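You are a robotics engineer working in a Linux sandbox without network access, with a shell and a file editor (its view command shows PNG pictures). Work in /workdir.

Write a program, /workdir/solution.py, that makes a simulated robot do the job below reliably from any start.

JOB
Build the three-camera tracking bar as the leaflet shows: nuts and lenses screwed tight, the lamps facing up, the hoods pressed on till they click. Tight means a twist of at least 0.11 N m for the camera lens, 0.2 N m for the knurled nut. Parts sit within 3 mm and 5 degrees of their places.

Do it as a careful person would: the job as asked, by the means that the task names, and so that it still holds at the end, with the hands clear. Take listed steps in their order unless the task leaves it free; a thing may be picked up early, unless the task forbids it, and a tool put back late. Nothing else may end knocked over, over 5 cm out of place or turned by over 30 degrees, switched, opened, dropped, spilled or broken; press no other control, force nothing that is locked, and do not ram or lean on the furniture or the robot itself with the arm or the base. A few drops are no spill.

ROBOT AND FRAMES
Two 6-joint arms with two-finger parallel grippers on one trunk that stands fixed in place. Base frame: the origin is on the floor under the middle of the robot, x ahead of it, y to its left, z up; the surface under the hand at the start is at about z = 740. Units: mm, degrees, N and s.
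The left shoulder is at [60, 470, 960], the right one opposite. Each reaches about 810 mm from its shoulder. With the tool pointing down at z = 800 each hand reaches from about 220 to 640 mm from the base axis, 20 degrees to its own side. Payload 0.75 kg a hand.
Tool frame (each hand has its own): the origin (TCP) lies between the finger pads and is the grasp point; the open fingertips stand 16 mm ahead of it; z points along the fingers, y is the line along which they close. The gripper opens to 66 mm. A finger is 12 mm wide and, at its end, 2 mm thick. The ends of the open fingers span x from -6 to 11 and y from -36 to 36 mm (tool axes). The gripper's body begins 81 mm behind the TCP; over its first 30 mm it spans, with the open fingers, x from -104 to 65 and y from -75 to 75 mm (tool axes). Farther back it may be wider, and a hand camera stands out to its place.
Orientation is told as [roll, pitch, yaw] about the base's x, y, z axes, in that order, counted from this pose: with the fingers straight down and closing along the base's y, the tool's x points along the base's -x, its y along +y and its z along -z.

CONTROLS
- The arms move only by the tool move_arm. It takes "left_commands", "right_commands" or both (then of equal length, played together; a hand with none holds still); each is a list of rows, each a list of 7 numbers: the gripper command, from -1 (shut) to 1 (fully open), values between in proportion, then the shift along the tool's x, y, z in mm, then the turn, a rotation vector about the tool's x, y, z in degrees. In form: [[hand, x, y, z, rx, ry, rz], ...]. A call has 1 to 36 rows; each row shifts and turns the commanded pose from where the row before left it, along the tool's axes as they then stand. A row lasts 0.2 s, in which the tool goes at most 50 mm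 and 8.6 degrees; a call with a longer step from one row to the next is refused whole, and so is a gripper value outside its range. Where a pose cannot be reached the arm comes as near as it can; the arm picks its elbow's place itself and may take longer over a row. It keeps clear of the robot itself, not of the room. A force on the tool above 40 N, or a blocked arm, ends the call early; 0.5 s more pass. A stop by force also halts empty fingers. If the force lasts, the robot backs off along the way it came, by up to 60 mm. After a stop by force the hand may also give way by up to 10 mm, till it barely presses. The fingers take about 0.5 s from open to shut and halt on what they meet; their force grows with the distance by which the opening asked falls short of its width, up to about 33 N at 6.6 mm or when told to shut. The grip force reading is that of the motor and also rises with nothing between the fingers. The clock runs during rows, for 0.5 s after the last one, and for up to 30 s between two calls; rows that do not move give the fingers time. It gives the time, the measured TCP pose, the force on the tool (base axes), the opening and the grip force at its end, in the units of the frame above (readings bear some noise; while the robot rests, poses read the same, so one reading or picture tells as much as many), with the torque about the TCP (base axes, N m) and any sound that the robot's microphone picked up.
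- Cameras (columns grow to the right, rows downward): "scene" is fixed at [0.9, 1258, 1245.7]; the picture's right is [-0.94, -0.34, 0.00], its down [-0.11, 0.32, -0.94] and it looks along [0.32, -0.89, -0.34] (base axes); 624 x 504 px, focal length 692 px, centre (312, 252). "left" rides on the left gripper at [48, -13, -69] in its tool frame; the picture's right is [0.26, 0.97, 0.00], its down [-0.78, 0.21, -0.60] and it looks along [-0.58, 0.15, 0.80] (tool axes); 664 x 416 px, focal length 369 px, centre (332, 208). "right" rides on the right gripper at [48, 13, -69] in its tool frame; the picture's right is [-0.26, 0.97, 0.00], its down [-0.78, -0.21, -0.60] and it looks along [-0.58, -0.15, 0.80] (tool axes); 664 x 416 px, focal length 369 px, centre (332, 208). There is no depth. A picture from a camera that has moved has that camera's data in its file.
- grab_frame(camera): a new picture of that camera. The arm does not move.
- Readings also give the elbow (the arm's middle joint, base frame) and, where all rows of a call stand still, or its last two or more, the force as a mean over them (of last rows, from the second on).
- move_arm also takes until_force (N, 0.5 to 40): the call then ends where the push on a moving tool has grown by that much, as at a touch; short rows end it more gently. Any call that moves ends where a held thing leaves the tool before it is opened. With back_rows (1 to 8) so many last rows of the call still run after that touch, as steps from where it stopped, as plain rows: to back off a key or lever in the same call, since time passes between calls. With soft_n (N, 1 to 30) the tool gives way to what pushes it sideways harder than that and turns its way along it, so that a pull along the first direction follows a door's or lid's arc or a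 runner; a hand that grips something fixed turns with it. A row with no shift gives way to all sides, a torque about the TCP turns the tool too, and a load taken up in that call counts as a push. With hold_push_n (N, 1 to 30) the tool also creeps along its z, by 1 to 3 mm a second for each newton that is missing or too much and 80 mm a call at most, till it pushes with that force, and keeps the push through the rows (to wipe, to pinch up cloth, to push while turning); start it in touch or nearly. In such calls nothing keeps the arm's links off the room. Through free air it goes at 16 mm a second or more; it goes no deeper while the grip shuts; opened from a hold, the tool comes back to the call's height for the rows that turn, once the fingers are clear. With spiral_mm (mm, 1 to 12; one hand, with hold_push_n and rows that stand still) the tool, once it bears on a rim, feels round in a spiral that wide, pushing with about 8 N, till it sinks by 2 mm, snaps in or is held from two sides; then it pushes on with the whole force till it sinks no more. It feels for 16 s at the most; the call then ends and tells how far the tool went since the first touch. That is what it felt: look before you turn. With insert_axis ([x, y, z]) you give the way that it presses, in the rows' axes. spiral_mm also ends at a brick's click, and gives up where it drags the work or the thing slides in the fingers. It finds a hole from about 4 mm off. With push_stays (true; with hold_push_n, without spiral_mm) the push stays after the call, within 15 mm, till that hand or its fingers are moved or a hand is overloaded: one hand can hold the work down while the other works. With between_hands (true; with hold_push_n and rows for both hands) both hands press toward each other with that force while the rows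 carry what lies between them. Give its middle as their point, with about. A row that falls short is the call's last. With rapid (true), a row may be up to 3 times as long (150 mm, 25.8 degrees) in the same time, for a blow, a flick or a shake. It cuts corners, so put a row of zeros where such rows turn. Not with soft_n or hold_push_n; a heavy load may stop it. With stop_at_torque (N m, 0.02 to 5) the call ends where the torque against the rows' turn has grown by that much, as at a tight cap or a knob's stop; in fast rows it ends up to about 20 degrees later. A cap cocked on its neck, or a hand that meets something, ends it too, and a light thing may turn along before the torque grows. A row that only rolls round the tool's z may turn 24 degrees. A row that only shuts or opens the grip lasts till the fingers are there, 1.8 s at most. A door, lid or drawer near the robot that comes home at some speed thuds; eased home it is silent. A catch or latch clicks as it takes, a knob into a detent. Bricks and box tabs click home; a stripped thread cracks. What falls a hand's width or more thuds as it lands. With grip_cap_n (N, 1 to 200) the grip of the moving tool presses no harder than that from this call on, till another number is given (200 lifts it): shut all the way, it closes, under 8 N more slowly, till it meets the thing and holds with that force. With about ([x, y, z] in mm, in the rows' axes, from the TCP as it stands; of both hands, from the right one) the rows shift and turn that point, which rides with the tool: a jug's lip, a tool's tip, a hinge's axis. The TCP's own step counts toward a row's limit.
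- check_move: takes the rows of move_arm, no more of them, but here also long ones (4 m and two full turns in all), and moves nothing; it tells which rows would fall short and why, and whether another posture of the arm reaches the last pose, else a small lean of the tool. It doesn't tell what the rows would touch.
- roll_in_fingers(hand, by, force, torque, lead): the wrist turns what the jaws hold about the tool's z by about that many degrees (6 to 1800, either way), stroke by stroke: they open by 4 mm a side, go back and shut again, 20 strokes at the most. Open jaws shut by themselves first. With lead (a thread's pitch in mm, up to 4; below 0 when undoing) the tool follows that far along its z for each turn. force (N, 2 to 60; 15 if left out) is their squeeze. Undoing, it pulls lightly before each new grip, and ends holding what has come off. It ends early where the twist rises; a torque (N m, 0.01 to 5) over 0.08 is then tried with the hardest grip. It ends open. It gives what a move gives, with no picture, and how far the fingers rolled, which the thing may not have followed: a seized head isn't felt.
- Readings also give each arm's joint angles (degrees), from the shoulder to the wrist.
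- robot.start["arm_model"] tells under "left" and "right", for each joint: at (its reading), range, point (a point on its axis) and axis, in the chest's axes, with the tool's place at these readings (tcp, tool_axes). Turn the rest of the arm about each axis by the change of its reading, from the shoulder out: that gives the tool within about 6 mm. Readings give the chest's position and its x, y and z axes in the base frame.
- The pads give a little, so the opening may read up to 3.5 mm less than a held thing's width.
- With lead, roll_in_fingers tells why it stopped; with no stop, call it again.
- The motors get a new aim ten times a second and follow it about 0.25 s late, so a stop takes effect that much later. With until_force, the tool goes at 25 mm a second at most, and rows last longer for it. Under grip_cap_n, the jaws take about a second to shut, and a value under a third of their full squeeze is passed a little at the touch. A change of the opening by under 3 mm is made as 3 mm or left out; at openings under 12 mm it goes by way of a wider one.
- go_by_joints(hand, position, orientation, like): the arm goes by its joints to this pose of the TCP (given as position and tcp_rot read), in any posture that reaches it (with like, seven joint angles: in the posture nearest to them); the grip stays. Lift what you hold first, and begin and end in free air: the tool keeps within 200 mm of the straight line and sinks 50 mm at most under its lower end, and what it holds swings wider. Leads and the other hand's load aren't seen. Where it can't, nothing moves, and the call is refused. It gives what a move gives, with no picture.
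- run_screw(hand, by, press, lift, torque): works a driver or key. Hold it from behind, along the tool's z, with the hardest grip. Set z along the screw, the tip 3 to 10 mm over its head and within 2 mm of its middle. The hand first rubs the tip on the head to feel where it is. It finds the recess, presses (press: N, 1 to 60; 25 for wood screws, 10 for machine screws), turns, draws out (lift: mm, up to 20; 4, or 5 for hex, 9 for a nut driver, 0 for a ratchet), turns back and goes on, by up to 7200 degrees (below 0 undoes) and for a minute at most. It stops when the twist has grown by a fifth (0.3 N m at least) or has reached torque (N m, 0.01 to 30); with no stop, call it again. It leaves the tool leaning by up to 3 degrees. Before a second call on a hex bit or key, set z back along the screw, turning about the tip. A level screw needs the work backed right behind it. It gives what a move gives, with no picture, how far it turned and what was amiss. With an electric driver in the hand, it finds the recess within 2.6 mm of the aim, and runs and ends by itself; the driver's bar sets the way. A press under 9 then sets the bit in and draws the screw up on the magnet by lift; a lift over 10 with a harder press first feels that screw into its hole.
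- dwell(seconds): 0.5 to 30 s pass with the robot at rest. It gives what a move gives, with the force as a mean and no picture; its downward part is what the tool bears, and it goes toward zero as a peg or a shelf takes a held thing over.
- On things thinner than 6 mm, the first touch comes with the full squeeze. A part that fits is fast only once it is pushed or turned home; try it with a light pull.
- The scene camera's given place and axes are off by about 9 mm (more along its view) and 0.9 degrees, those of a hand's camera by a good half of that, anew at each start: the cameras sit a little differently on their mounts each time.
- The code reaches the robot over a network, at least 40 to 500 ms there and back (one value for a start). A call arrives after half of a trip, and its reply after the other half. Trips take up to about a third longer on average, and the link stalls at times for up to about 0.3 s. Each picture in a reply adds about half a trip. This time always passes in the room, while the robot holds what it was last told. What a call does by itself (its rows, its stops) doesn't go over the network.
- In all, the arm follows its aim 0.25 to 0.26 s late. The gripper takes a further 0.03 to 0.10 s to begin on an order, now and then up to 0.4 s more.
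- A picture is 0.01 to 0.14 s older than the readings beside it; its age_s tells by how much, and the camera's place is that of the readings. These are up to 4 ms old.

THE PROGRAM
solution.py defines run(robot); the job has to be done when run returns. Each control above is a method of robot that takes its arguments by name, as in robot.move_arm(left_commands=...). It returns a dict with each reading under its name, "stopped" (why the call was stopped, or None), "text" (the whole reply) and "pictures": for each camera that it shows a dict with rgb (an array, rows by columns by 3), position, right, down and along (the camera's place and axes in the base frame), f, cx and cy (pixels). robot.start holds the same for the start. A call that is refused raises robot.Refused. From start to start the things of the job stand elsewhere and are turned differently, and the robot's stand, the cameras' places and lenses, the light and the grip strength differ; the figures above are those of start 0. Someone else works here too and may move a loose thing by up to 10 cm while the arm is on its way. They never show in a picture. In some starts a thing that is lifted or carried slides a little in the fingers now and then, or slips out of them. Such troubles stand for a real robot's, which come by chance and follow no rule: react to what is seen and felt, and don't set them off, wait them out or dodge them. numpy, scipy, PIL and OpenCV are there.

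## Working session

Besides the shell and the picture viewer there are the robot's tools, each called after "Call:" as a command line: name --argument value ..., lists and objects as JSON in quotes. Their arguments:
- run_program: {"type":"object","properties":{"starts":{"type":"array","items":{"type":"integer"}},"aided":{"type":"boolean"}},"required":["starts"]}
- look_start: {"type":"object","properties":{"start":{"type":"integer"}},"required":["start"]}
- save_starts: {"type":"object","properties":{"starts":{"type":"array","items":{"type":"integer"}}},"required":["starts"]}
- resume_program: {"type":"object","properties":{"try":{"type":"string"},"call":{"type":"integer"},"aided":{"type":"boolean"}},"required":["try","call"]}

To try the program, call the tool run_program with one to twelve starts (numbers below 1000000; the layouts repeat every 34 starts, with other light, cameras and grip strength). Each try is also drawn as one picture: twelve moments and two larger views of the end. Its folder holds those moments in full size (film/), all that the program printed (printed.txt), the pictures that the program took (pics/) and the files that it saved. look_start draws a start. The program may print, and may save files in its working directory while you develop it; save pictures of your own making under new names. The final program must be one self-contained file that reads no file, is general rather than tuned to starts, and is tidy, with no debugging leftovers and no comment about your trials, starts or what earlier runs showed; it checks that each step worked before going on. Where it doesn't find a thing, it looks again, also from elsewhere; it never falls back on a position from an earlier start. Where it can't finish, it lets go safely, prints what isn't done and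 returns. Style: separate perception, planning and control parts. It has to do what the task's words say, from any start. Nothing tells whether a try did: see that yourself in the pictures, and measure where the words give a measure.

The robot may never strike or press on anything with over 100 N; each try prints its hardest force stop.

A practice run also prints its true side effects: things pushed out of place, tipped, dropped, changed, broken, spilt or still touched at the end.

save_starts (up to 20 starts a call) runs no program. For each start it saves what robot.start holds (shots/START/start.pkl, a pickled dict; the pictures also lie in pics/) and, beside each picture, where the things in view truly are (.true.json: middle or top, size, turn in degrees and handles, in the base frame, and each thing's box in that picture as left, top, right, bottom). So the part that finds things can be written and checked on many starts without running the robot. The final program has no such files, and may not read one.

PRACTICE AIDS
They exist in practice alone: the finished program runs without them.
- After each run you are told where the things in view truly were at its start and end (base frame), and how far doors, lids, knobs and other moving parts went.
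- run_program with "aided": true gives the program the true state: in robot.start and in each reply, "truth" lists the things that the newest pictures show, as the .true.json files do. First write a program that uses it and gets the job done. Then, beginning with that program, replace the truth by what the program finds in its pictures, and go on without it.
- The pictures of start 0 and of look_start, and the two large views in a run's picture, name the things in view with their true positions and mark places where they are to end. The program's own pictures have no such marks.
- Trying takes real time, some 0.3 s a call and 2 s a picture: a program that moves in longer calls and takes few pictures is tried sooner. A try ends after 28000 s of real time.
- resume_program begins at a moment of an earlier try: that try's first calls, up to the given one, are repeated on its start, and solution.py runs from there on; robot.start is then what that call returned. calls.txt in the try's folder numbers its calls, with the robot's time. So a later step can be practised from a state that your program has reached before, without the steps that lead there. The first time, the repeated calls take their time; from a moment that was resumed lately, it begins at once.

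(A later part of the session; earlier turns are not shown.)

```bash
cd /workdir && cat src/c_vision.py
```

```text
from a_geometry import *
# ======================================================================================
# Perception: pictures, edge models and their fitting
# ======================================================================================

TABLE = 740.0
TABLE_NEAR, TABLE_FAR, TABLE_SIDE = 225.0, 790.0, 640.0    # the part of the table where things may lie

RED, GREEN, BLUE, LIGHT, ANY, GLASS = range(6)      # what changes across an edge; glass is bluer or darker
CUE_STEP = np.array([0.10, 0.06, 0.05, 0.22, 0.10, 0.05])    # a clear change of each cue
FAINT, NEAR, FAR = 1, 1, -1


def outside(excess):
    """Signed distance to a solid, from how far points lie beyond each pair of its faces."""
    return np.linalg.norm(np.maximum(excess, 0), axis=1) + np.minimum(excess.max(1), 0)


class Box:
    def __init__(self, size, bottom, top, at=(0.0, 0.0)):
        half = np.broadcast_to(size, 2) / 2
        self.low = np.r_[np.subtract(at, half), bottom]
        self.high = np.r_[np.add(at, half), top]

    def shifted(self, by):
        return Box((self.high - self.low)[:2], self.low[2] + by[2], self.high[2] + by[2],
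                   (self.high + self.low)[:2] / 2 + by[:2])

    def span(self, eye, rays):
        """Where each ray from the eye enters and leaves, in lengths of the ray."""
        rays = np.where(np.abs(rays) < 1e-9, 1e-9, rays)
        a, b = (self.low - eye) / rays, (self.high - eye) / rays
        return np.minimum(a, b).max(1), np.maximum(a, b).min(1)

    def corners(self):
        return np.array(list(itertools.product(*zip(self.low, self.high))))

    def distance(self, points):
        return outside(np.maximum(self.low - points, points - self.high))


class Cylinder:
    def __init__(self, diameter, bottom, top, at=(0.0, 0.0)):
        self.radius, self.bottom, self.top, self.at = diameter / 2, bottom, top, np.array(at, float)

    def shifted(self, by):
        return Cylinder(2 * self.radius, self.bottom + by[2], self.top + by[2], self.at + by[:2])

    def span(self, eye, rays):
        offset, flat = eye[:2] - self.at, rays[:, :2]
        a, b = np.maximum((flat ** 2).sum(1), 1e-12), flat @ offset
        root = b * b - a * (offset @ offset - self.radius ** 2)
        width = np.sqrt(np.maximum(root, 0))
        rise = np.where(np.abs(rays[:, 2]) < 1e-9, 1e-9, rays[:, 2])
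        low, high = (self.bottom - eye[2]) / rise, (self.top - eye[2]) / rise
        enter = np.maximum((-b - width) / a, np.minimum(low, high))
        leave = np.minimum((-b + width) / a, np.maximum(low, high))
        return enter, np.where(root > 0, leave, enter - 1)

    def corners(self):
        return np.array([np.r_[self.at, z] + self.radius * level(angle)
                         for angle in range(0, 360, 30) for z in (self.bottom, self.top)])

    def distance(self, points):
        return outside(np.c_[np.linalg.norm(points[:, :2] - self.at, axis=1) - self.radius,
                             np.maximum(self.bottom - points[:, 2], points[:, 2] - self.top)])


class Shape:
    """A part as the cameras see it: solids that hide things, and points along its edges.

    Each edge point has a tangent, a direction to its inner side, and two cues: one for when it
    is seen against the part itself and one for when it is on the outline. A cue is (channel, sign of
    the inner side), with FAINT added if the edge may not show at all, or None where it is of no use.
    A point with a facing counts only from that side. play is how far it may shift in its place on the bar.
    """

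    def __init__(self, outline, play=0.0):
        self.outline, self.play, self.looseness = outline, play, 0.0
        self.solids, self.barrels = [], []
        self.points, self.tangents, self.inwards, self.facings = np.zeros((4, 0, 3))
        self.cues = np.zeros((0, 2, 3), int)

    def solid(self, body, *holes):
        self.solids.append((body, holes))

    def include(self, other, by):
        """Adds another shape, shifted from this one's origin."""
        self.solids += [(body.shifted(by), [hole.shifted(by) for hole in holes]) for body, holes in other.solids]
        self.barrels += [(radius, at + by[:2], heights + by[2], cues) for radius, at, heights, cues in other.barrels]
        self._add(other.points + by, other.tangents, other.inwards, other.cues, other.facings)
        self.looseness = max(self.looseness, other.play)

    def _cues(self, cue, outline, count):
        cues = cue, self.outline if outline == "same" else outline
        return np.tile([(*(cue or (-1, 0)), 0)[:3] for cue in cues], (count, 1, 1))

    def _add(self, points, tangents, inwards, cues, facings=0.0):
        self.points = np.vstack([self.points, points])
        self.tangents = np.vstack([self.tangents, np.broadcast_to(tangents, points.shape)])
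        self.inwards = np.vstack([self.inwards, np.broadcast_to(inwards, points.shape)])
        self.facings = np.vstack([self.facings, np.broadcast_to(facings, points.shape)])
        self.cues = np.vstack([self.cues, cues])

    def line(self, a, b, inward, cue=None, outline="same", gap=2.5):
        a, b = np.array(a, float), np.array(b, float)
        count = max(2, round(np.linalg.norm(b - a) / gap))
        part = (np.arange(count)[:, None] + 0.5) / count
        self._add(a + part * (b - a), unit(b - a), unit(inward), self._cues(cue, outline, count))

    def rectangle(self, size, z, cue=None, at=(0, 0), slope=0.0, corner=1.0, **options):
        half, middle = np.broadcast_to(size, 2) / 2, np.r_[at, z]
        for out, along, reach, length in ((X, Y, *half), (Y, X, *half[::-1])):
            for side in (-1, 1):
                mid, arm = middle + side * reach * out, (length - corner) * along
                self.line(mid - arm, mid + arm, slope * Z - side * out, cue, **options)

    def uprights(self, size, bottom, top, cue=None, **options):
        half = np.broadcast_to(size, 2) / 2
        for sx, sy in ((1, 1), (1, -1), (-1, 1), (-1, -1)):
            x, y = half * (sx, sy)
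            self.line((x, y, bottom), (x, y, top), (-sx, -sy, 0), cue, **options)

    def circle(self, diameter, z, cue=None, at=(0, 0), slope=0.0, outline="same", count=40, hole=False, half=0):
        """With half, only its NEAR or its FAR half counts."""
        angle = np.arange(count) * 2 * np.pi / count
        out = np.c_[np.cos(angle), np.sin(angle), np.zeros(count)]
        self._add(np.r_[at, z] + out * diameter / 2, np.cross(Z, out), unit(slope * Z + (out if hole else -out)),
                  self._cues(cue, outline, count), half * out)

    def barrel(self, diameter, bottom, top, cue=None, at=(0, 0), outline="same", count=8):
        heights = bottom + (np.arange(count) + 0.5) / count * (top - bottom)
        self.barrels.append((diameter / 2, np.array(at, float), heights, self._cues(cue, outline, count)))

    def blocks(self, eye, rays, before=np.inf):
        """Which rays from the eye (in the part's frame) meet it before that length."""
        blocked = np.zeros(len(rays), bool)
        for body, holes in self.solids:
            enter, leave = body.span(eye, rays)
            enter, leave = np.maximum(enter, 0), np.minimum(leave, before)
            hit = leave > enter
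            for hole in holes if hit.any() else ():
                hole_enter, hole_leave = hole.span(eye, rays)
                hit &= ~((hole_enter <= enter + 1e-6) & (hole_leave >= leave - 1e-6))
            blocked |= hit
        return blocked

    def distance(self, points):
        return np.min([body.distance(points) for body, _ in self.solids], axis=0)

    def seen_from(self, eye):
        """The visible edge points: (points, tangents, inward directions, cues)."""
        faced = ((eye - self.points) * self.facings).sum(1) >= 0
        lists = [[values[faced]] for values in (self.points, self.tangents, self.inwards, self.cues)]
        for radius, at, heights, cues in self.barrels:
            offset = eye[:2] - at
            distance = np.linalg.norm(offset)
            for side in (-1, 1) if distance > 1.05 * radius else ():
                out = level(heading(offset) + side * np.degrees(np.arccos(radius / distance)))
                points = np.r_[at, 0] + radius * out + heights[:, None] * Z
                for collected, new in zip(lists, (points, Z + 0 * points, 0 * points - out, cues)):
                    collected.append(new)
        points, tangents, inwards, cues = map(np.vstack, lists)
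        rays = points - eye
        across = unit(np.cross(rays, tangents))
        across *= np.sign((across * inwards).sum(1, keepdims=True) + 1e-9)
        short = 1 - 0.4 / np.linalg.norm(rays, axis=1)
        visible = ~self.blocks(eye, rays - 0.1 * across, short)
        on_outline = ~self.blocks(eye, rays - 0.6 * across)
        cues = np.where(on_outline[:, None], cues[:, 1], cues[:, 0])
        keep = visible & (cues[:, 0] >= 0)
        return points[keep], tangents[keep], across[keep], cues[keep]


def over_table(points, margin=0.0):
    x, y = points[..., 0], points[..., 1]
    return (x > TABLE_NEAR + margin) & (x < TABLE_FAR - margin) & (np.abs(y) < TABLE_SIDE - margin)


def grown(mask, margin):
    return cv2.dilate(mask.astype(np.uint8), cv2.getStructuringElement(cv2.MORPH_ELLIPSE, (2 * margin + 1,) * 2)) > 0


def camera_pose(shot):
    return frame(nearest_rotation(np.array([shot["right"], shot["down"], shot["along"]], float).T), shot["position"])


class Picture:
    """One picture of a hand camera, in colours relative to the table's, and the camera's true pose."""

    def __init__(self, shot, pose, hulls=()):
        """hulls are the corners, in the base frame, of things that ride along in front of the camera."""
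        self.f, self.centre = shot["f"], np.array([shot["cx"], shot["cy"]]) - 0.5
        self.height, self.width = shot["rgb"].shape[:2]
        self.pose = pose
        self.free = ~self.covered(hulls, 5)
        self.colour = cv2.GaussianBlur(np.float32(shot["rgb"] / self.table_colour(shot["rgb"])), (0, 0), 0.8)
        self.layers = self.colour @ np.float32([(1, -0.5, -0.5), (-0.5, 1, -0.5), (-0.5, -0.5, 1), (1, 1, 1)]).T
        self.light = self.layers[..., LIGHT] / 3
        self.tints = self.layers[..., :3].transpose(2, 0, 1) / (3 * self.light + 0.25)

    def placed(self, pose):
        """This picture, with a better knowledge of the camera's pose."""
        self.pose = pose
        return self

    def table_colour(self, rgb):
        """The colour of the bare table: the largest light area where the table should be."""
        rows, columns = np.mgrid[:self.height:4, :self.width:4].reshape(2, -1)
        free = self.free[rows, columns]
        placed = free & over_table(self.on_plane(np.c_[columns, rows], TABLE), 100)
        pixels = rgb[rows, columns][placed if placed.sum() > 500 else free] + 1.0
        return np.median(pixels[pixels[:, 1] > 0.75 * np.percentile(pixels[:, 1], 93)], axis=0)

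    def covered(self, hulls, margin=0):
        """The pixels that these convex bodies cover, each given by its corners."""
        mask = np.zeros((self.height, self.width), np.uint8)
        for hull in hulls:
            corners = carry(inverse(self.pose), hull)
            near, far = corners[corners[:, 2] < 3], corners[corners[:, 2] >= 3]
            cuts = [a + (b - a) * (3 - a[2]) / (b[2] - a[2]) for a in near for b in far]
            if len(far):
                pixels = self.pixels(np.vstack([far] + cuts)).round().astype(np.int32)
                cv2.fillConvexPoly(mask, cv2.convexHull(pixels), 1)
        return grown(mask, margin)

    def on_plane(self, pixels, z):
        """Where the rays through these pixels meet a level plane."""
        rays = self.rays(pixels) @ self.pose[:3, :3].T
        return self.pose[:3, 3] + rays * (z - self.pose[2, 3]) / np.minimum(rays[..., 2:], -1e-3)

    def pixels_of(self, points):
        return self.pixels(carry(inverse(self.pose), points))

    def pixels(self, points):
        """Pixels of points given in the camera's frame."""
        return points[..., :2] / np.maximum(points[..., 2:], 1e-3) * self.f + self.centre

    def rays(self, pixels):
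        pixels = np.asarray(pixels, float)
        return np.concatenate([(pixels - self.centre) / self.f, np.ones_like(pixels[..., :1])], -1)

    def usable(self, pixels):
        column, row = np.round(pixels).astype(int).T
        inside = (column >= 3) & (column < self.width - 3) & (row >= 3) & (row < self.height - 3)
        return inside & self.free[row.clip(0, self.height - 1), column.clip(0, self.width - 1)]

    def sample(self, pixels):
        pixels = pixels.astype(np.float32)
        return cv2.remap(self.layers, pixels[..., 0], pixels[..., 1], cv2.INTER_LINEAR, borderMode=cv2.BORDER_REPLICATE)


class Edges:
    """The edges of a shape as they fall in a picture, with the shape at a pose in the camera's frame."""

    def __init__(self, picture, shape, pose, hidden_by=()):
        points, tangents, inwards, cues = shape.seen_from(inverse(pose)[:3, 3])
        seen = carry(pose, points)
        pixels = picture.pixels(seen)
        keep = (seen[:, 2] > 20) & picture.usable(pixels.clip(-9, 9999))
        for other, other_pose in hidden_by:
            back = inverse(other_pose)
            keep &= ~other.blocks(back[:3, 3], seen @ back[:3, :3].T, 0.99)
        along = unit(picture.pixels(carry(pose, points + 0.1 * tangents)) - pixels)
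        inner = picture.pixels(carry(pose, points + 0.1 * inwards)) - pixels
        normals = along[:, ::-1] * (1, -1)
        normals *= np.sign((normals * inner).sum(1, keepdims=True) + 1e-12)
        self.picture, self.points, self.pixels = picture, points[keep], pixels[keep]
        self.normals, (self.channels, self.signs, self.faint) = normals[keep], cues[keep].T
        self.share, self.pixels_per_mm = keep.sum() / max(len(keep), 1), picture.f / seen[keep, 2]

    def strengths(self, reach):
        """How clear an edge of the right kind is at each whole pixel along each normal."""
        steps = np.arange(-reach - 1, reach + 2)
        line = self.pixels[:, None] + steps[None, :, None] * self.normals[:, None]
        side = self.normals[:, None, ::-1] * (1, -1)
        profiles = sum(self.picture.sample(line + k * side) for k in (-1.2, 0, 1.2)).transpose(2, 0, 1) / 3
        brightness = ndimage.uniform_filter1d(profiles[LIGHT], 15, axis=1, mode="nearest")[:, 1:-1] + 0.25
        slopes = (profiles[..., 2:] - profiles[..., :-2]) / brightness
        mixed = np.sqrt(9 * (slopes[:3] ** 2).sum(0) + slopes[3] ** 2)
        glass = np.maximum(slopes[BLUE], -0.3 * slopes[LIGHT])
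        slopes = np.concatenate([slopes, [mixed, glass]])[self.channels, np.arange(len(line))]
        return slopes * (self.signs / CUE_STEP[self.channels])[:, None]

    def match(self, reach):
        """Offset along each normal to the likeliest edge, and that edge's strength."""
        strength = self.strengths(reach + 1)
        left, mid, right = strength[:, :-2], strength[:, 1:-1], strength[:, 2:]
        steps = np.arange(-reach, reach + 1)
        merit = np.where((mid >= left) & (mid > right), np.sqrt(mid.clip(0, 3)), 0)
        best = (merit * np.exp(-(steps / reach) ** 2)).argmax(1)
        left, mid, right, merit = (a[np.arange(len(best)), best] for a in (left, mid, right, merit))
        offsets = steps[best] + ((left - right) / np.minimum(left - 2 * mid + right, -1e-6) / 2).clip(-0.5, 0.5)
        open_view = self.picture.usable(self.pixels + offsets[:, None] * self.normals)
        return offsets, merit ** 2 * open_view

    def best_slide(self, reach, step=2):
        """The shift in the picture, up to reach pixels, at which most edges fall on edges."""
        strength = ndimage.maximum_filter1d(self.strengths(int(1.42 * reach) + 2).clip(0, 1), step + 1, axis=1)
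        steps = np.arange(-reach, reach + 1, step)
        slides = np.stack(np.meshgrid(steps, steps), -1).reshape(-1, 2)
        index = np.round(self.normals @ slides.T).astype(int) + strength.shape[1] // 2
        merit = np.take_along_axis(strength, index, 1).mean(0)
        return slides[(merit * (1 - 0.1 * (slides ** 2).sum(1) / reach ** 2)).argmax()]

    def jacobian(self, pose):
        """Where the points fall along their normals at this pose, and how a step of it moves them."""
        seen = carry(pose, self.points)
        offsets = ((self.picture.pixels(seen) - self.pixels) * self.normals).sum(1)
        slope = np.c_[self.normals, -(self.normals * seen[:, :2]).sum(1) / seen[:, 2]]
        slope = (slope * self.picture.f / seen[:, 2:]) @ pose[:3, :3]
        return offsets, np.hstack([slope, np.cross(self.points, slope)])


class Fit:
    """A shape's fitted pose. Of its edge points, count (a share of all) are in view, and support agree."""

    def __init__(self, pose, information=None, support=0.0, count=0, share=0.0):
        self.pose, self.support, self.count, self.share = pose, support, count, share
        self.information = np.zeros((6, 6)) if information is None else information


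def fit_shape(picture, shape, guess, doubt, slide=0, reaches=(8, 5, 3, 3), hidden_by=()):
    """Fits a shape's edges to a picture. guess is in the camera's frame, doubt its covariance."""
    pose, prior = guess, np.linalg.inv(doubt)
    for round_, reach in enumerate(((slide,) if slide else ()) + tuple(reaches)):
        edges = Edges(picture, shape, pose, hidden_by)
        if len(edges.points) < 12:
            return Fit(guess)
        if slide and round_ == 0:
            wanted, clear = edges.normals @ edges.best_slide(slide), np.ones(len(edges.points))
        else:
            wanted, clear = edges.match(reach)
        trust = clear.clip(0, 1) * (clear > 0.2) * min(1.0, 60 / len(clear))
        for scale in (reach, reach / 2, reach / 3, reach / 4):
            offsets, jacobian = edges.jacobian(pose)
            miss = wanted - offsets
            weights = trust / (1 + (miss / np.maximum(scale, shape.looseness * edges.pixels_per_mm)) ** 2) ** 2
            information = jacobian.T @ (jacobian * weights[:, None])
            pull = jacobian.T @ (weights * miss) + prior @ step_of(inverse(pose) @ guess)
            pose = pose @ nudge(np.linalg.solve(information + prior, pull))
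    near = np.abs(wanted - edges.jacobian(pose)[0]) < np.maximum(1.3, (0.45 + 0.7 * shape.looseness) * edges.pixels_per_mm)
    shown = (2 * clear).clip(0, 1)
    count = np.where(edges.faint, shown, 1).sum()
    return Fit(pose, information, float(near @ shown / max(count, 12)), count, edges.share)
```

```bash
cd /workdir && cat dev/hooks.py dev/lab.py dev/e.py tools/build.py
```

```text
# ---- development hooks (not part of the final program) ----
import pickle as _pk, time as _time, traceback as _tb, os as _os
np.set_printoptions(precision=1,suppress=True,linewidth=220)
class _D: f=None;n=0;t=0;truth=[];pic=0;job=None;reply=None;t0=_time.time()
def say(*a):
    _D.f=_D.f or open('out.txt','w');print(*a,file=_D.f,flush=True)
class _Robot:
    def __init__(s,r): s.r=r;s.start=r.start;s.Refused=r.Refused
    def __getattr__(s,n):
        def f(**k):
            _D.n+=1;r=getattr(s.r,n)(**k);_D.t=r.get('t',_D.t)
            if n=='grab_frame': _D.truth=r.get('truth') or [];_os.makedirs('looks',exist_ok=True);_pk.dump((r['pictures'][k['camera']],_D.truth),open(f'looks/s{_D.n}.pkl','wb'))
            else: _D.reply=r
            h=[l for l in r['text'].split('\n') if l.startswith('heard')]
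            if h or r.get('stopped'): say('      !!',_D.n,h,(r.get('stopped') or '')[:160])
            return r
        return f
def _tr(thing):
    k=thing.kind.name.split()[-1];c=[t for t in _D.truth if t['name'].split()[-1]==k]
    if not c or thing.pose is None: return None
    return min(c,key=lambda t:np.linalg.norm(np.array(t['centre'][:2])-thing.middle[:2]))
def _desc(thing):
    if thing.pose is None: return thing.kind.name+' lost'
    t=_tr(thing);s=f"{thing.kind.name.split()[-1]}{'' if thing.fresh else '(stale)'} s{getattr(thing,'support',0):.2f} {thing.middle} y{heading(thing.pose[:3,2 if thing.lying else 0]):.1f} t{thing.tilt:.1f}"
    return s+(f" |T {t['centre']} y{t['yaw']} t{t['tilt']}" if t else '')
def _snap(pic,tag,things):
    _D.pic+=1;im=(255*(pic.colour[...,::-1]*.72).clip(0,1)**.7).astype('uint8').copy();back=inverse(pic.pose)
    for th in things:
        if th.pose is None: continue
        e=Edges(pic,th.shape,back@th.pose,[(s,back@p) for s,p in _D.job.world.in_front(pic,th)])
        for p in e.pixels: cv2.circle(im,tuple(np.round(p*16).astype(int)),8,(0,255,255) if th.fresh else (255,0,255),-1,cv2.LINE_AA,4)
    cv2.putText(im,f'{_D.n} {tag}',(4,16),0,.55,(255,0,0),2);cv2.imwrite(f'd{_D.n:04d}.jpg',im)
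def _wrap(cls,name,before=None,after=None):
    old=getattr(cls,name)
    def new(s,*a,**k):
        if before: before(s,*a,**k)
        r=old(s,*a,**k)
        if after: after(s,r,*a,**k)
        return r
    setattr(cls,name,new)
_notice=World.notice
def _n(w,pic,held=None):
    before=list(w.things);_notice(w,pic,held);_D.last=pic
    for t in before:
        if t not in w.things: say('    - gone',_desc(t))
    for t in w.things:
        if t not in before: say('    + new',_desc(t))
World.notice=_n
_sight=sight
def sight(picture,shape,guess,*a,**k):
    f=_sight(picture,shape,guess,*a,**k);_D.fits.append((f.pose,f.support));return f
_D.fits=[]
_look=Skills.look
def _l(s,arm,*needed):
    _D.fits=[];_D.last=None;_os.makedirs('looks',exist_ok=True);v,s.planner.views=s.planner.views,[]
    with open(f'looks/{_D.n+1}.pkl','wb') as f: _P(f).dump((_D.job,arm,needed))
    s.planner.views=v
    try: _look(s,arm,*needed)
    finally:
        if _D.last is not None:
            for t in s.world.things:
                t.support=next((v for p,v in _D.fits if p is t.pose),0)
            H=s.holder;shown=list(dict.fromkeys([*needed,*([arm.load] if arm.load else [])]))
            say(f'    look {_D.n} {arm.side[0]}',' ; '.join(map(_desc,shown)))
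            b=s.world.bar
            for t in shown:
                if t is not b and b in shown and b.pose is not None:
                    r=inverse(b.pose)@t.pose;T,B=_tr(t),_tr(b);x=''
                    if T and B:
                        d=np.array(T['centre'])-B['centre'];x=f"T {b.pose[:3,:3].T[:2,:2]@d[:2]} {T['foot_top_z'][0]-740}"
                    say('         rel',r[:3,3],f'tilt {angle_between(r[:3,2],Z):.1f} yaw {wrap(heading(r[:3,0]),t.kind.period or 1e-3):.2f}',x,*(['held',H.held[:3,3],f'open {H.opening}'] if H and t is H.load else []))
            _snap(_D.last,_tb.extract_stack()[-2].name,s.world.things)
Skills.look=_l
def _force(a): return np.array(_D.reply[a.side+'_ft_force'])
_wrap(Skills,'make',lambda s,m:say(f'  MOVE {m.grasp.arm.side} {m.grasp.thing.kind.name} {m.grasp.thing.middle} lean {m.grasp.lean} twist {m.grasp.twist} yaw {heading(m.grasp.planned[:3,1])-90:.0f} ->',('slot',m.slot.x) if m.slot else 'drag' if m.drags else 'down',m.grasp.thing.at(m.tool@m.grasp.held).middle,f'yaw {heading(m.tool[:3,1])-90:.0f}'))
_wrap(Skills,'take',after=lambda s,r,g:say('    taken open',g.arm.opening,'off',step_of(inverse(g.tool())@g.arm.pose)[:3],'F',_force(g.arm)))
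_wrap(Skills,'fasten',lambda s,p,slot:say('  FASTEN',p.kind.name,slot.x))
def _h(a):
    b=_D.job.world.bar
    return (inverse(b.pose)@a.pose@(a.held if a.load else np.eye(4)))[:3,3] if b.pose is not None else ''
_wrap(Arm,'press',lambda a,f:setattr(_D,'h',_h(a)),lambda a,r,f:say(f'      press {f}',_D.h,'->',_h(a),'F',_force(a)))
_wrap(Arm,'wiggle',after=lambda a,r,g,f,rad,l:say(f'      wiggle {rad} ->',_h(a),'F',_force(a)))
def _sk(a,*x): _D.tr=[_h(a)]
_wrap(Arm,'sink',_sk,lambda a,r,g,st,f:(say(f'      sink {r}',*_D.tr,'F',_force(a)),setattr(_D,'tr',None)))
_D.tr=None
_wrap(Arm,'ease_to',after=lambda a,*x:_D.tr is not None and _D.tr.append(_h(a)))
_J=open('joints.txt','w')
def _send(a,r,steps,aim,**k):
    st=[f.name for f in _tb.extract_stack() if f.name not in('new','_send','send','play','follow','run','_run','build','<module>','_l')][-3:]
    _J.write(f"{_D.n} {a.side[0]} {'.'.join(st):32s} n{len(steps)} q {np.array2string(np.degrees(a.joints),precision=2)} lead {np.array2string(np.degrees(aim-a.joints),precision=2)} p {a.pose[:3,3]} F {_force(a)} o {a.opening}\n");_J.flush()
_wrap(Arm,'send',after=_send)
_wrap(Arm,'settle',lambda a,*x,**k:setattr(_D,'n0',_D.n),lambda a,r,g,*x,**k:say(f'      settle {_D.n-_D.n0} calls',a.pose[:3,3]-g[:3,3]))
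def _r(a,r,angle,*x,**k):
    if angle<0: say(f'      stroke {np.degrees(a.joints[5]):.0f} stop {r} twist {a.twist:.2f}',_h(a),'F',_force(a),a.opening)
    elif angle<STROKE: _D.tw.append(round(float(a.twist),2))
_wrap(Arm,'roll_to',after=_r)
_wrap(Skills,'tighten',lambda *a:setattr(_D,'tw',[]),lambda s,r,a,slot:say('      tighten',r,_D.tw[:8],'net',[round(x-y,2) for x,y in zip(_D.tw[8:],_D.tw)]))
_SHARED={k.name:k for k in (CHASSIS,COVER,*SMALL_KINDS)};_SHARED.update({k.name+'.s':k.shape for k in list(_SHARED.values())})
class _P(_pk.Pickler):
    def persistent_id(s,o):
        if isinstance(o,_Robot): return 'robot'
        if isinstance(o,type) and globals().get(o.__name__) is o and o.__module__==Job.__module__: return 'class '+o.__name__
        return next((k for k,v in _SHARED.items() if v is o),None) if isinstance(o,(Kind,Shape)) else None
def _adv(job,slots):
    say(f'== call {_D.n} t {_D.t:.0f} real {_time.time()-_D.t0:.0f} step {slots[0].kind.name} x{len(slots)} missing',[k.name for k in job.world.missing()])
    _os.makedirs('state',exist_ok=True)
    with open(f'state/{_D.n}.pkl','wb') as f: _P(f).dump(job)
    if _D.n>GUARD[2] or _time.time()-_D.t0>GUARD[3] or _os.path.exists('/workdir/STOP') or slots[0].kind.name==GUARD[4]: raise _Abort
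_wrap(Job,'advance',_adv)
class _Abort(BaseException): pass
_D.sb=0;_D.row=0
def _rec(j):
    say('  SETBACK',_tb.format_exc().strip().split('\n')[-1][:200]);_D.sb+=1;_D.row+=1
    if _D.sb>=GUARD[0] or _D.row>=GUARD[1]: raise _Abort
_wrap(Job,'recover',_rec)
_wrap(Job,'record',lambda *a:setattr(_D,'row',0))
def _cal(j,r):
    for a in j.rig.arms: say('cal',a.side,len(a.calibration.finger_fits),[(f.count,round(f.support,2),p) for _,f,p in a.calibration.sightings],np.degrees(a.calibration.offsets),a.calibration.values[6:9])
_wrap(Job,'calibrate',after=_cal)
_run=run
def run(robot):
    robot=_Robot(robot)
    try:
        if RESUME:
            class U(_pk.Unpickler):
                def persistent_load(s,k): return robot if k=='robot' else globals()[k[6:]] if k.startswith('class ') else _SHARED[k]
            job=U(open(f'/workdir/runs/{RESUME[0]}/state/{RESUME[1]}.pkl','rb')).load();_D.job=job;_D.n=int(RESUME[1])
            for a,b in zip(sum(job.steps,[]),sum(leaflet(),[])): a.__dict__.update(b.__dict__)
            Job.__init__=lambda s,r:setattr(s,'__dict__',job.__dict__);Job.calibrate=lambda s:None
        else: _wrap(Job,'__init__',after=lambda j,r,x:setattr(_D,'job',j))
        _run(robot)
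    except _Abort: say('ABORT');print('dev abort')
    except BaseException:
        say(_tb.format_exc());raise
    finally: say(f'END calls {_D.n} t {_D.t:.0f} real {_time.time()-_D.t0:.0f}')
"offline access to saved job states"
import sys,pickle,json,glob,os,time;sys.path.insert(0,'/workdir/src')
from j_job import *
import j_job
from PIL import Image
np.set_printoptions(precision=1,suppress=True,linewidth=220)
SH={k.name:k for k in (CHASSIS,COVER,*SMALL_KINDS)};SH.update({k.name+'.s':k.shape for k in list(SH.values())})
class U(pickle.Unpickler):
    def persistent_load(s,k): return None if k=='robot' else getattr(j_job,k[6:]) if k.startswith('class ') else SH[k]
def state(run,n,d='state'): return U(open(f'/workdir/runs/{run}/{d}/{n}.pkl','rb')).load()
def shot(path):
    s=json.load(open(path+'.json'));s['rgb']=np.array(Image.open(path+'.png').convert('RGB'));return s
def picture(arm,s):
    arm.joints=arm.chain.nearest(camera_pose(s)@inverse(arm.calibration.given_mount),arm.posture(camera_pose(s)@inverse(arm.calibration.given_mount)))
    return Picture(s,arm.pose@arm.calibration.mount,finger_hulls(arm.pose,arm.opening))
def overlay(s,pic,items,name,k=2,crop=None):
    im=cv2.resize(s['rgb'][...,::-1],None,fx=k,fy=k,interpolation=cv2.INTER_CUBIC);back=inverse(pic.pose)
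    for shape,pose,hid in items:
        e=Edges(pic,shape,back@pose,[(a,back@b) for a,b in hid])
        if not len(e.pixels): continue
        o,c=e.match(3)
        for p,ok in zip(e.pixels,(abs(o)<1.3)&(c>.3)): cv2.circle(im,tuple(np.round(((p+.5)*k-.5)*16).astype(int)),20,(0,255,255) if ok else (255,0,255),-1,cv2.LINE_AA,4)
    if crop: im=im[crop[1]*k:crop[3]*k,crop[0]*k:crop[2]*k]
    cv2.imwrite(name,im)
def looked(run,n):
    "job, arm, needed, shot, picture of a logged look (state from just before it)"
    job,arm,needed=state(run,n,'looks');s,truth=pickle.load(open(f'/workdir/runs/{run}/looks/s{n}.pkl','rb'))
    class R:
        def grab_frame(_,camera): return {'pictures':{camera:s}}
    job.rig.robot=R();job.truth=truth
    return job,arm,needed,s
def rebuilt(job):
    "the bar's composite shape anew, after the shapes have changed"
    w=job.world;w.bar.shape=chassis_shape();w.__dict__.setdefault('open_slots',[]);[s.__dict__.setdefault('begun',False) for s in sum(job.steps,[])]
    for slot in w.fitted: w.bar.shape.include(slot.kind.shape,np.array([slot.x,0,slot.seat]))
    return job
def replay(run,n):
    job,arm,needed,s=looked(run,n);rebuilt(job);fits=[]
    import f_world,i_skills,e_finding
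    def spy(*a,**k):
        f=e_finding.sight(*a,**k);fits.append(f);return f
    f_world.sight=i_skills.sight=spy;err=None
    try: job.skills.look(arm,*needed)
    except Setback as e: err=str(e)
    for t in job.world.things: t.fit=next((f for f in fits if f.pose is t.pose),None)
    return job,arm,needed,s,err,fits
def truth_of(job,t):
    c=[x for x in job.truth if x['name'].split()[-1]==t.kind.name.split()[-1]]
    return min(c,key=lambda x:np.linalg.norm(np.array(x['centre'][:2])-t.middle[:2])) if c else None
def looks(run,pattern=''):
    import re
    return [int(n) for n,rest in re.findall(r'look (\d+) \w (.*)',open(f'/workdir/runs/{run}/out.txt').read()) if re.search(pattern,rest)]
import re
def sub(f,a,b,n=1):
    p='/workdir/src/'+f;s=open(p).read();assert s.count(a)>=1,(f,a[:60]);assert n!=1 or s.count(a)==1,(f,a[:60],s.count(a));open(p,'w').write(s.replace(a,b))
def cut(f,start,end,new):
    p='/workdir/src/'+f;s=open(p).read();i=s.index(start);j=s.index(end,i) if end else len(s);open(p,'w').write(s[:i]+new+s[j:])
"python tools/build.py [dev [RUN CALL]] -> solution.py"
import glob,os,re,sys
HEAD=open('/workdir/src/head.txt').read()
parts=[]
for f in sorted(glob.glob('/workdir/src/[a-z]_*.py')):
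    lines=[l for l in open(f).read().split('\n') if not re.match(r'(from \S+ import|import) ',l)]
    parts.append('\n'.join(lines).strip('\n'))
text=HEAD+'\n\n'+'\n\n\n'.join(parts)+'\n'
if len(sys.argv)>1:
    text+='\n\nRESUME=%r\nGUARD=%s\n'%(sys.argv[2:] or None,os.environ.get('G',"(9,4,2200,4500,'')"))+open('/workdir/dev/hooks.py').read()
open('/workdir/solution.py','w').write(text);compile(text,'solution.py','exec');print(text.count('\n'),'lines')
```

```bash
cd /workdir && cp -r src backup/c8 && grep -n "" runs/031_start0/out.txt | sed -n '/FASTEN/,$p' | cut -c1-260 | head -230
```

```text
153:  FASTEN nut -80.0
154:    - gone ring(stale) s0.00 [ 590.3 -130.2  743.7] y11.4 t0.1 |T [590.0, -131.0, 745.0] y26.0 t0
155:    + new ring s0.00 [ 589.6 -129.2  744.9] y0.2 t0.0 |T [590.0, -131.0, 745.0] y26.0 t0
156:    look 208 l chassis s1.00 [423.6 110.1 746.6] y89.5 t1.2 |T [424.0, 108.0, 770.0] y-91.0 t0 ; nut s0.90 [422.3  29.7 800.5] y29.6 t0.0 |T [422.0, 28.0, 799.0] y-132.0 t0
157:         rel [-80.1  -0.2  53.8] tilt 1.2 yaw 0.00 T [-80.    1.3] 51.0
158:    look 211 l 
159:      settle 3 calls [-0.4 -0.1 -2.2]
160:      press 3 [-77.7   0.9  64.6] -> [-77.6   0.9  64.5] F [ 7.4 -9.2 10.1]
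161:      stroke -160 stop False twist 0.11 [-77.8   1.7  62.6] F [ 1.2 -1.6  7.6] 25.8
162:      settle 1 calls [ 0.1 -0.5 -2.3]
163:      press 3 [-80.7   0.   64.7] -> [-80.7  -0.1  64.5] F [ 3.4 -3.7  9.2]
164:      stroke -160 stop False twist 0.16 [-79.1  -1.6  61.3] F [-1.7  3.5  1.5] 25.5
165:      settle 3 calls [ 1.1 -1.6  1.1]
166:      press 3 [-81.5  -0.8  68.8] -> [-81.5  -0.9  68.7] F [ 8.5 -8.5  5. ]
167:      stroke -159 stop False twist 0.14 [-80.1  -3.4  67. ] F [-5.8  6.1  0.1] 25.2
168:    look 237 l 
169:      settle 3 calls [ 1.  -1.4  2.4]
170:      press 3 [-82.7  -0.3  69.1] -> [-82.7  -0.3  69. ] F [ 1.8 -2.3  5.6]
171:      stroke -160 stop False twist 0.14 [-80.1  -1.8  66.7] F [-1.1  2.3  2.6] 25.5
172:      settle 3 calls [-0.1  0.   1.7]
173:      press 3 [-81.6  -0.1  69. ] -> [-81.6  -0.2  68.9] F [-5.2  6.   4.4]
174:      stroke -160 stop False twist 0.13 [-79.8  -1.7  67.2] F [-3.8  5.6  3.8] 25.8
175:      settle 3 calls [-0.3 -0.7  1.9]
176:      press 3 [-81.6   0.1  67.2] -> [-81.6   0.1  67.2] F [ 4.1 -4.6  6.9]
177:      stroke -159 stop False twist 0.15 [-80.   -1.5  65. ] F [ 4.3 -4.8  1.7] 25.5
178:    look 265 l 
179:      settle 3 calls [-0.3 -0.3  0.4]
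180:      press 3 [-81.3  -0.3  67.3] -> [-81.3  -0.4  67.2] F [ 4.3 -5.5  8.3]
181:      !! 271 [] stopped in row 21 (left hand): the torque grew by the amount asked; the commanded pose is now the measured one
182:      stroke -150 stop True twist -0.23 [-80.4  -5.3  64.8] F [ 1.4 -0.8 -1. ] 24.3
183:    look 275 l 
184:      settle 3 calls [-0.6 -0.3  0.4]
185:      press 4 [-83.6  -0.5  72.3] -> [-83.6  -0.7  72.2] F [ 2.4 -3.   5.2]
186:      !! 293 [] stopped in row 2 (left hand): the held thing left the tool; the commanded pose is now the measured one
187:      tighten False [0.05, 0.13, 0.07, 0.1, 0.08, 0.1, 0.09, 0.12] net [0.27, 0.18, 0.25, -0.09, 0.02, -0.01, -0.01, -0.01]
188:      press 3 [-90.8   2.4  74.1] -> [-91.    2.3  71.6] F [ 5.8 -8.9  6.6]
189:      stroke -160 stop False twist 0.12 [-92.5  10.3  64.7] F [-0.9 -2.2  2.9] 0.0
190:      settle 3 calls [ 1.1 -0.6 -0. ]
191:      press 3 [-80.   -2.8  68.5] -> [-75.8   0.4  61.6] F [-0.3 -0.2  2.8]
192:      stroke -160 stop False twist 0.07 [-72.5   0.2  58. ] F [-8.4 11.3  0.4] 0.0
193:    - gone nut(stale) s0.93 [424.9  26.3 792.7] y32.0 t0.1 |T [388.0, 47.0, 792.0] y-165.0 t0
194:    look 312 l 
195:  SETBACK <run_path>.Setback: the nut is not seen on the bar
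196:== call 312 t 612 real 883 step nut x2 missing ['nut']
197:    - gone hood(stale) s0.00 [327.5 -49.6 757.1] y3.8 t0.4 |T [315.0, -48.0, 758.0] y58.0 t0
198:    - gone ring(stale) s0.00 [ 422.1 -181.6  743.3] y-10.1 t0.0 |T [421.0, -179.0, 745.0] y-154.0 t0
199:    - gone ring(stale) s0.00 [ 281.9 -208.   744.7] y-1.3 t0.0 |T [282.0, -210.0, 745.0] y139.0 t0
200:    + new hood s0.00 [315.3 -47.5 757.4] y-6.3 t0.1 |T [315.0, -48.0, 758.0] y58.0 t0
201:    + new ring s0.00 [ 281.4 -211.2  744.8] y-0.6 t0.0 |T [282.0, -210.0, 745.0] y139.0 t0
202:    + new ring s0.00 [ 421.3 -178.9  744.8] y2.4 t0.0 |T [421.0, -179.0, 745.0] y-154.0 t0
203:    + new nut s0.00 [386.4  51.4 797.6] y83.1 t0.1 |T [388.0, 47.0, 792.0] y-165.0 t0
204:    look 314 l 
205:== call 314 t 622 real 897 step nut x2 missing []
206:  FASTEN nut -80.0
207:    look 316 l chassis s0.93 [398.1 129.  746.8] y83.3 t0.7 |T [398.0, 127.0, 770.0] y-97.0 t0 ; nut s0.92 [387.4  49.4 795.2] y89.3 t0.0 |T [388.0, 47.0, 792.0] y-165.0 t0
208:         rel [-80.2   0.7  48.2] tilt 0.7 yaw -0.00 T [-80.6   0.5] 44.0
209:    look 319 l 
210:      settle 3 calls [1.3 0.2 0. ]
211:      press 3 [-82.2  -0.9  67.8] -> [-82.2  -0.9  67.8] F [-5.5  8.5  5.8]
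212:      !! 325 [] stopped in row 4 (left hand): the torque grew by the amount asked; the commanded pose is now the measured one
213:      stroke 120 stop True twist -0.12 [-91.5   3.8  67.7] F [-3.6  3.7  0.3] 19.2
214:    look 329 l 
215:      settle 3 calls [ 0.   1.7 -2.1]
216:      press 4 [-82.1  -1.   66.2] -> [-82.1  -1.   66.1] F [ 2.9 -4.9  9.8]
217:      tighten True [0.05, 0.06, 0.07, 0.09, 0.07, 0.11, 0.05, 0.12] net [0.3, 0.17, 0.45, 0.31, 0.32, 0.3, 0.32, 0.54]
218:    look 355 l chassis s0.85 [399.  125.5 748.1] y83.3 t0.2 |T [398.0, 127.0, 770.0] y-97.0 t0 ; nut s0.88 [390.5  45.8 791.7] y89.4 t0.1 |T [389.0, 47.0, 792.0] y-176.0 t0
219:         rel [-80.2  -1.   43. ] tilt 0.2 yaw 0.00 T [-80.5  -0.5] 44.0
220:== call 355 t 680 real 989 step nut x1 missing []
221:  MOVE left nut [299.   29.5 747.2] lean 0 twist 0 yaw -67 -> ('slot', 80.0) [408.2 205.  799.5] yaw -0
222:    look 357 l nut s0.84 [300.4  30.8 745.5] y7.3 t0.1 |T [299.0, 31.0, 748.0] y46.0 t0
223:      settle 4 calls [ 0.7  1.4 -0.6]
224:    taken open 25.5 off [-0.6  3.2  0.2] F [-3.7  9.   6.2]
225:    look 366 l chassis s0.83 [397.8 127.1 746.8] y83.2 t0.3 |T [398.0, 127.0, 770.0] y-97.0 t0 ; nut s0.97 [405.1 205.  830.8] y74.9 t1.5 |T [405.0, 205.0, 831.0] y113.0 t2
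226:         rel [78.   1.5 83.5] tilt 1.7 yaw -0.00 T [78.3  2.2] 83.0 held [ 3.5  0.1 16.9] open 25.5
227:      settle 3 calls [ 0.2 -0.2 -1.1]
228:    look 370 l chassis s0.91 [397.3 124.9 747.5] y83.0 t0.5 |T [398.0, 127.0, 770.0] y-97.0 t0 ; nut s0.98 [407.3 206.6 813.2] y74.7 t0.7 |T [407.0, 207.0, 814.0] y113.0 t2
229:         rel [82.6 -0.4 64.8] tilt 0.5 yaw 0.00 T [80.5  0.8] 65.0 held [ 3.4  0.  16.9] open 25.5
230:      settle 5 calls [ 1.1 -0.6  0.2]
231:    look 376 l chassis s0.84 [397.9 127.5 747. ] y83.2 t0.5 |T [398.0, 127.0, 770.0] y-97.0 t0 ; nut s0.96 [407.6 203.3 816. ] y74.8 t0.6 |T [407.0, 203.0, 816.0] y113.0 t2
232:         rel [76.4 -1.3 68.5] tilt 0.1 yaw 0.00 T [76.5  0.1] 68.0 held [ 3.3  0.  16.9] open 25.5
233:      settle 3 calls [ 0.4 -0.4 -0.1]
234:    look 380 l chassis s0.89 [397.8 125.6 747.1] y83.1 t0.5 |T [398.0, 127.0, 770.0] y-97.0 t0 ; nut s0.96 [407.1 206.6 814.8] y75.1 t0.3 |T [407.0, 207.0, 815.0] y113.0 t1
235:         rel [81.8  0.1 66.8] tilt 0.4 yaw -0.00 T [80.5  0.6] 67.0 held [ 3.4 -0.  16.8] open 25.5
236:      settle 3 calls [-0.8  0.2  0.9]
237:      sink True [80.   0.8 67.9] [80.   0.5 65.9] [79.8 -1.8 65.2] [81.8  2.9 59.5] [80.7  0.2 56.5] F [-3.3  2.7  2.1]
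238:      sink True [80.7  0.2 56.5] [80.9 -0.1 52. ] F [-1.9  2.3  1.5]
239:      press 4 [80.9 -0.1 52. ] -> [80.8 -0.6 51.1] F [ 2.4 -1.9  7. ]
240:    look 390 l chassis s0.87 [398.4 127.4 746.8] y83.3 t0.6 |T [398.0, 127.0, 770.0] y-97.0 t0 ; nut s0.90 [407.5 205.7 799.5] y74.8 t1.2 |T [407.0, 206.0, 799.0] y113.0 t0
241:         rel [79.  -0.3 52. ] tilt 1.7 yaw 0.00 T [79.5  0.2] 51.0 held [ 3.8 -0.  16.6] open 25.5
242:    look 394 l chassis s0.80 [397.8 127.3 746.8] y83.4 t0.1 |T [398.0, 127.0, 770.0] y-97.0 t0 ; nut s0.93 [406.8 205.5 800.5] y74.8 t0.0 |T [407.0, 206.0, 799.0] y112.0 t0
243:         rel [78.8 -0.  53.2] tilt 0.1 yaw 0.00 T [79.5  0.2] 51.0
244:== call 394 t 745 real 1070 step nut x1 missing []
245:  FASTEN nut 80.0
246:    look 396 l chassis s0.87 [398.  128.1 747. ] y83.4 t0.2 |T [398.0, 127.0, 770.0] y-97.0 t0 ; nut s0.91 [407.1 207.  800. ] y74.8 t0.0 |T [407.0, 206.0, 799.0] y112.0 t0
247:         rel [79.4 -0.1 52.6] tilt 0.2 yaw 0.00 T [79.5  0.2] 51.0
248:    look 399 l 
249:      settle 3 calls [ 0.3  0.1 -1.2]
250:      press 3 [74.5 -1.5 65.7] -> [74.6 -1.6 65.7] F [-4.7  3.4  6.1]
251:      stroke -160 stop False twist 0.09 [77.1 -1.5 63.1] F [-2.1  2.   3.3] 25.5
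252:      settle 3 calls [ 0.2 -1.7  1.4]
253:      press 3 [75.3 -0.  68.4] -> [75.4 -0.1 68.4] F [ 2.  -0.3  5. ]
254:      stroke -160 stop False twist 0.17 [76.8 -0.7 67.1] F [-0.4  0.4  2.3] 26.1
255:      settle 3 calls [-0.2  0.2  0.8]
256:      press 3 [74.7 -0.4 68.3] -> [74.7 -0.5 68.2] F [-4.3  4.4  6. ]
257:      stroke -160 stop False twist 0.10 [76.7 -0.6 65.4] F [-4.   3.5  2.6] 25.5
258:    look 427 l 
259:      settle 3 calls [-0.9  1.1  0.8]
260:      press 3 [78.1  0.5 68.1] -> [78.2  0.5 68. ] F [ 2.6 -1.   5.5]
261:      stroke -159 stop False twist 0.12 [79.   0.3 66.5] F [ 3.1 -1.7  1.8] 26.1
262:      settle 1 calls [-0.6  0.2 -0.6]
263:      press 3 [76.5 -0.5 66.3] -> [76.5 -0.5 66.2] F [-2.3  1.6  6.3]
264:      stroke -160 stop False twist 0.04 [78.5 -1.7 63.9] F [-0.3  2.   1.2] 25.5
265:      settle 3 calls [-0.5  0.7 -1.4]
266:      press 3 [76.7 -1.5 66. ] -> [76.7 -1.6 66. ] F [ 1.4 -1.   6.8]
267:      stroke -160 stop False twist 0.18 [79.  -2.3 64.3] F [ 2.3 -1.7  4. ] 25.5
268:    look 453 l 
269:      settle 2 calls [-0.4  0.1 -1.3]
270:      press 3 [76.5 -1.3 65.9] -> [76.3 -1.6 65.7] F [-5.2  3.8  4.5]
271:      !! 458 [] stopped in row 19 (left hand): the torque grew by the amount asked; the commanded pose is now the measured one
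272:      stroke -128 stop True twist -0.15 [82.  -4.9 64.2] F [ 1.7 -0.4  0. ] 24.6
273:    look 462 l 
274:      settle 3 calls [ 1.2 -2.1  1.9]
275:      press 4 [76.4 -1.4 69.8] -> [76.5 -1.5 69.8] F [-2.6  2.3  8.2]
276:      tighten True [0.11, 0.05, 0.07, 0.15, 0.03, 0.14, 0.07, 0.1] net [0.19, 0.24, 0.19, 0.14, 0.31, 0.29, 0.42, 0.0]
277:    look 488 l chassis s0.89 [400.4 125.  748.4] y83.1 t0.3 |T [399.0, 127.0, 770.0] y-97.0 t0 ; nut s0.81 [410.7 204.8 791.1] y78.5 t0.1 |T [409.0, 206.0, 792.0] y80.0 t0
278:         rel [80.4 -0.7 42.5] tilt 0.2 yaw 0.00 T [79.6 -0.5] 44.0
279:== call 488 t 945 real 1402 step lens x3 missing []
280:  MOVE left lens [325.3 154.6 754.8] lean -30 twist 0 yaw -124 -> down [281.4  40.  759.5] yaw -20
281:    look 490 l lens s0.78 [325.5 158.2 755.9] y-124.0 t90.0 |T [324.0, 156.0, 754.0] y-124.0 t90
282:      settle 4 calls [ 0.5 -0.6  1.6]
283:    taken open 27.0 off [ 0.6  0.9 -1.9] F [ 1.5 -1.5  0.4]
284:    look 499 l lens s0.91 [285.3  39.5 803.8] y-20.1 t12.4 |T [284.0, 39.0, 804.0] y160.0 t14
285:      press 3 [-102.5  105.2   48.8] -> [-97.7 106.1  78.1] F [ 0.7 -8.2 -5.5]
286:      !! 503 ['heard: thud, thud, thud'] 
287:    - gone lens(stale) s0.91 [283.9  47.7 869.8] y-19.9 t0.0 |T [75.0, 151.0, 60.0] y-100.0 t90
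288:    look 505 l lens(stale) s0.91 [283.9  47.7 869.8] y-19.9 t0.0 |T [75.0, 151.0, 60.0] y-100.0 t90
289:  SETBACK <run_path>.Setback: the lens is not seen where it should be
290:== call 505 t 984 real 1454 step lens x3 missing ['lens']
291:    - gone ring(stale) s0.00 [ 281.4 -211.2  744.8] y-0.6 t0.0 |T [282.0, -210.0, 745.0] y139.0 t0
292:    - gone ring(stale) s0.00 [ 421.3 -178.9  744.8] y2.4 t0.0 |T [421.0, -179.0, 745.0] y-154.0 t0
293:    + new ring s0.00 [ 280.9 -210.8  744.8] y0.3 t0.0 |T [282.0, -210.0, 745.0] y139.0 t0
294:    + new ring s0.00 [ 420.8 -178.5  744.8] y-1.5 t0.0 |T [421.0, -179.0, 745.0] y-154.0 t0
295:    look 507 l 
296:== call 507 t 989 real 1462 step lens x3 missing ['lens']
297:    look 509 l 
298:== call 509 t 994 real 1468 step lens x3 missing ['lens']
299:    look 512 r 
300:== call 512 t 1001 real 1478 step lens x3 missing ['lens']
301:    look 515 l 
302:== call 515 t 1008 real 1488 step lens x3 missing ['lens']
303:    look 518 r 
304:== call 518 t 1014 real 1498 step lens x3 missing ['lens']
305:    look 520 r 
306:== call 520 t 1018 real 1504 step lens x3 missing ['lens']
307:    look 523 l 
308:== call 523 t 1027 real 1515 step lens x3 missing ['lens']
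309:    look 526 r 
310:== call 526 t 1035 real 1525 step lens x3 missing ['lens']
311:    look 528 r 
312:== call 528 t 1039 real 1529 step lens x3 missing ['lens']
313:    look 531 l 
314:== call 531 t 1045 real 1537 step lens x3 missing ['lens']
315:    look 533 l 
316:== call 533 t 1049 real 1542 step lens x3 missing ['lens']
317:    look 536 r 
318:== call 536 t 1055 real 1550 step lens x3 missing ['lens']
319:    look 538 r 
320:== call 538 t 1060 real 1557 step lens x3 missing ['lens']
321:    look 541 l 
322:== call 541 t 1069 real 1568 step lens x3 missing ['lens']
323:    look 544 r 
324:== call 544 t 1076 real 1577 step lens x3 missing ['lens']
325:    look 547 l 
326:== call 547 t 1084 real 1587 step lens x3 missing ['lens']
327:    look 549 l 
328:== call 549 t 1090 real 1598 step lens x3 missing ['lens']
329:    look 552 r 
330:== call 552 t 1098 real 1606 step lens x3 missing ['lens']
331:    look 554 r 
332:== call 554 t 1103 real 1611 step lens x3 missing ['lens']
333:    look 556 r 
334:== call 556 t 1108 real 1616 step lens x3 missing ['lens']
335:    look 559 l 
336:== call 559 t 1115 real 1627 step lens x3 missing ['lens']
337:    - gone ring(stale) s0.00 [ 422.8 -179.6  744.4] y-5.3 t0.0 |T [421.0, -179.0, 745.0] y-154.0 t0
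338:    + new ring s0.00 [ 421.8 -178.4  744.8] y-0.0 t0.0 |T [421.0, -179.0, 745.0] y-154.0 t0
339:    look 561 l 
340:== call 561 t 1120 real 1634 step lens x3 missing ['lens']
341:    look 563 l 
342:== call 563 t 1126 real 1641 step lens x3 missing ['lens']
343:    look 566 r 
344:== call 566 t 1133 real 1650 step lens x3 missing ['lens']
345:    look 568 r 
346:== call 568 t 1138 real 1658 step lens x3 missing ['lens']
347:    look 570 r 
348:== call 570 t 1142 real 1665 step lens x3 missing ['lens']
349:    look 573 l 
350:== call 573 t 1149 real 1675 step lens x3 missing ['lens']
351:    - gone lens(stale) s0.00 [512.2 411.6 753.6] y170.9 t90.0 |T [515.0, 410.0, 754.0] y-10.0 t90
352:    + new lens s0.00 [511.1 398.7 754.4] y-13.0 t90.0 |T [515.0, 410.0, 754.0] y-10.0 t90
353:    look 575 l 
354:== call 575 t 1153 real 1682 step lens x3 missing ['lens']
355:    look 578 r 
356:== call 578 t 1160 real 1692 step lens x3 missing ['lens']
357:    look 580 r 
358:== call 580 t 1164 real 1698 step lens x3 missing ['lens']
359:  MOVE left lens [511.1 398.7 754.4] lean -30 twist 0 yaw -13 -> down [280.9  40.  759.5] yaw -20
360:    look 583 l lens s0.91 [515.2 408.5 757.2] y-10.4 t89.8 |T [515.0, 410.0, 754.0] y-10.0 t90
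361:      settle 2 calls [-0.4 -0.9 -0.5]
362:    taken open 27.0 off [ 0.5 -0.9  0.4] F [ 5.7 -0.8 -0.9]
363:    look 590 l lens s0.99 [282.5  41.4 813.1] y-20.2 t12.9 |T [280.0, 41.0, 814.0] y158.0 t15
364:      press 3 [-100.5  110.4   58.3] -> [-89.3 112.6  91.3] F [ 2.  -3.7 -5.3]
365:      !! 594 ['heard: thud'] 
366:    - gone lens(stale) s0.99 [280.6  57.9 887.4] y-19.9 t0.0 |T [317.0, -15.0, 754.0] y105.0 t90
367:    look 596 l lens(stale) s0.99 [280.6  57.9 887.4] y-19.9 t0.0 |T [317.0, -15.0, 754.0] y105.0 t90
368:  SETBACK <run_path>.Setback: the lens is not seen where it should be
369:== call 596 t 1201 real 1758 step lens x3 missing ['lens']
370:  MOVE left lens [325.5 533.2 752.9] lean 45 twist 0 yaw -1 -> down [280.9  40.  759.5] yaw -120
371:    look 598 l lens s0.78 [331.  536.8 754.7] y178.4 t90.1 |T [327.0, 534.0, 754.0] y178.0 t90
372:      settle 4 calls [-15.  -11.2  35. ]
373:  SETBACK <run_path>.Setback: the fingers did not close on the lens as they should
374:ABORT
375:END calls 607 t 1223 real 1785
```

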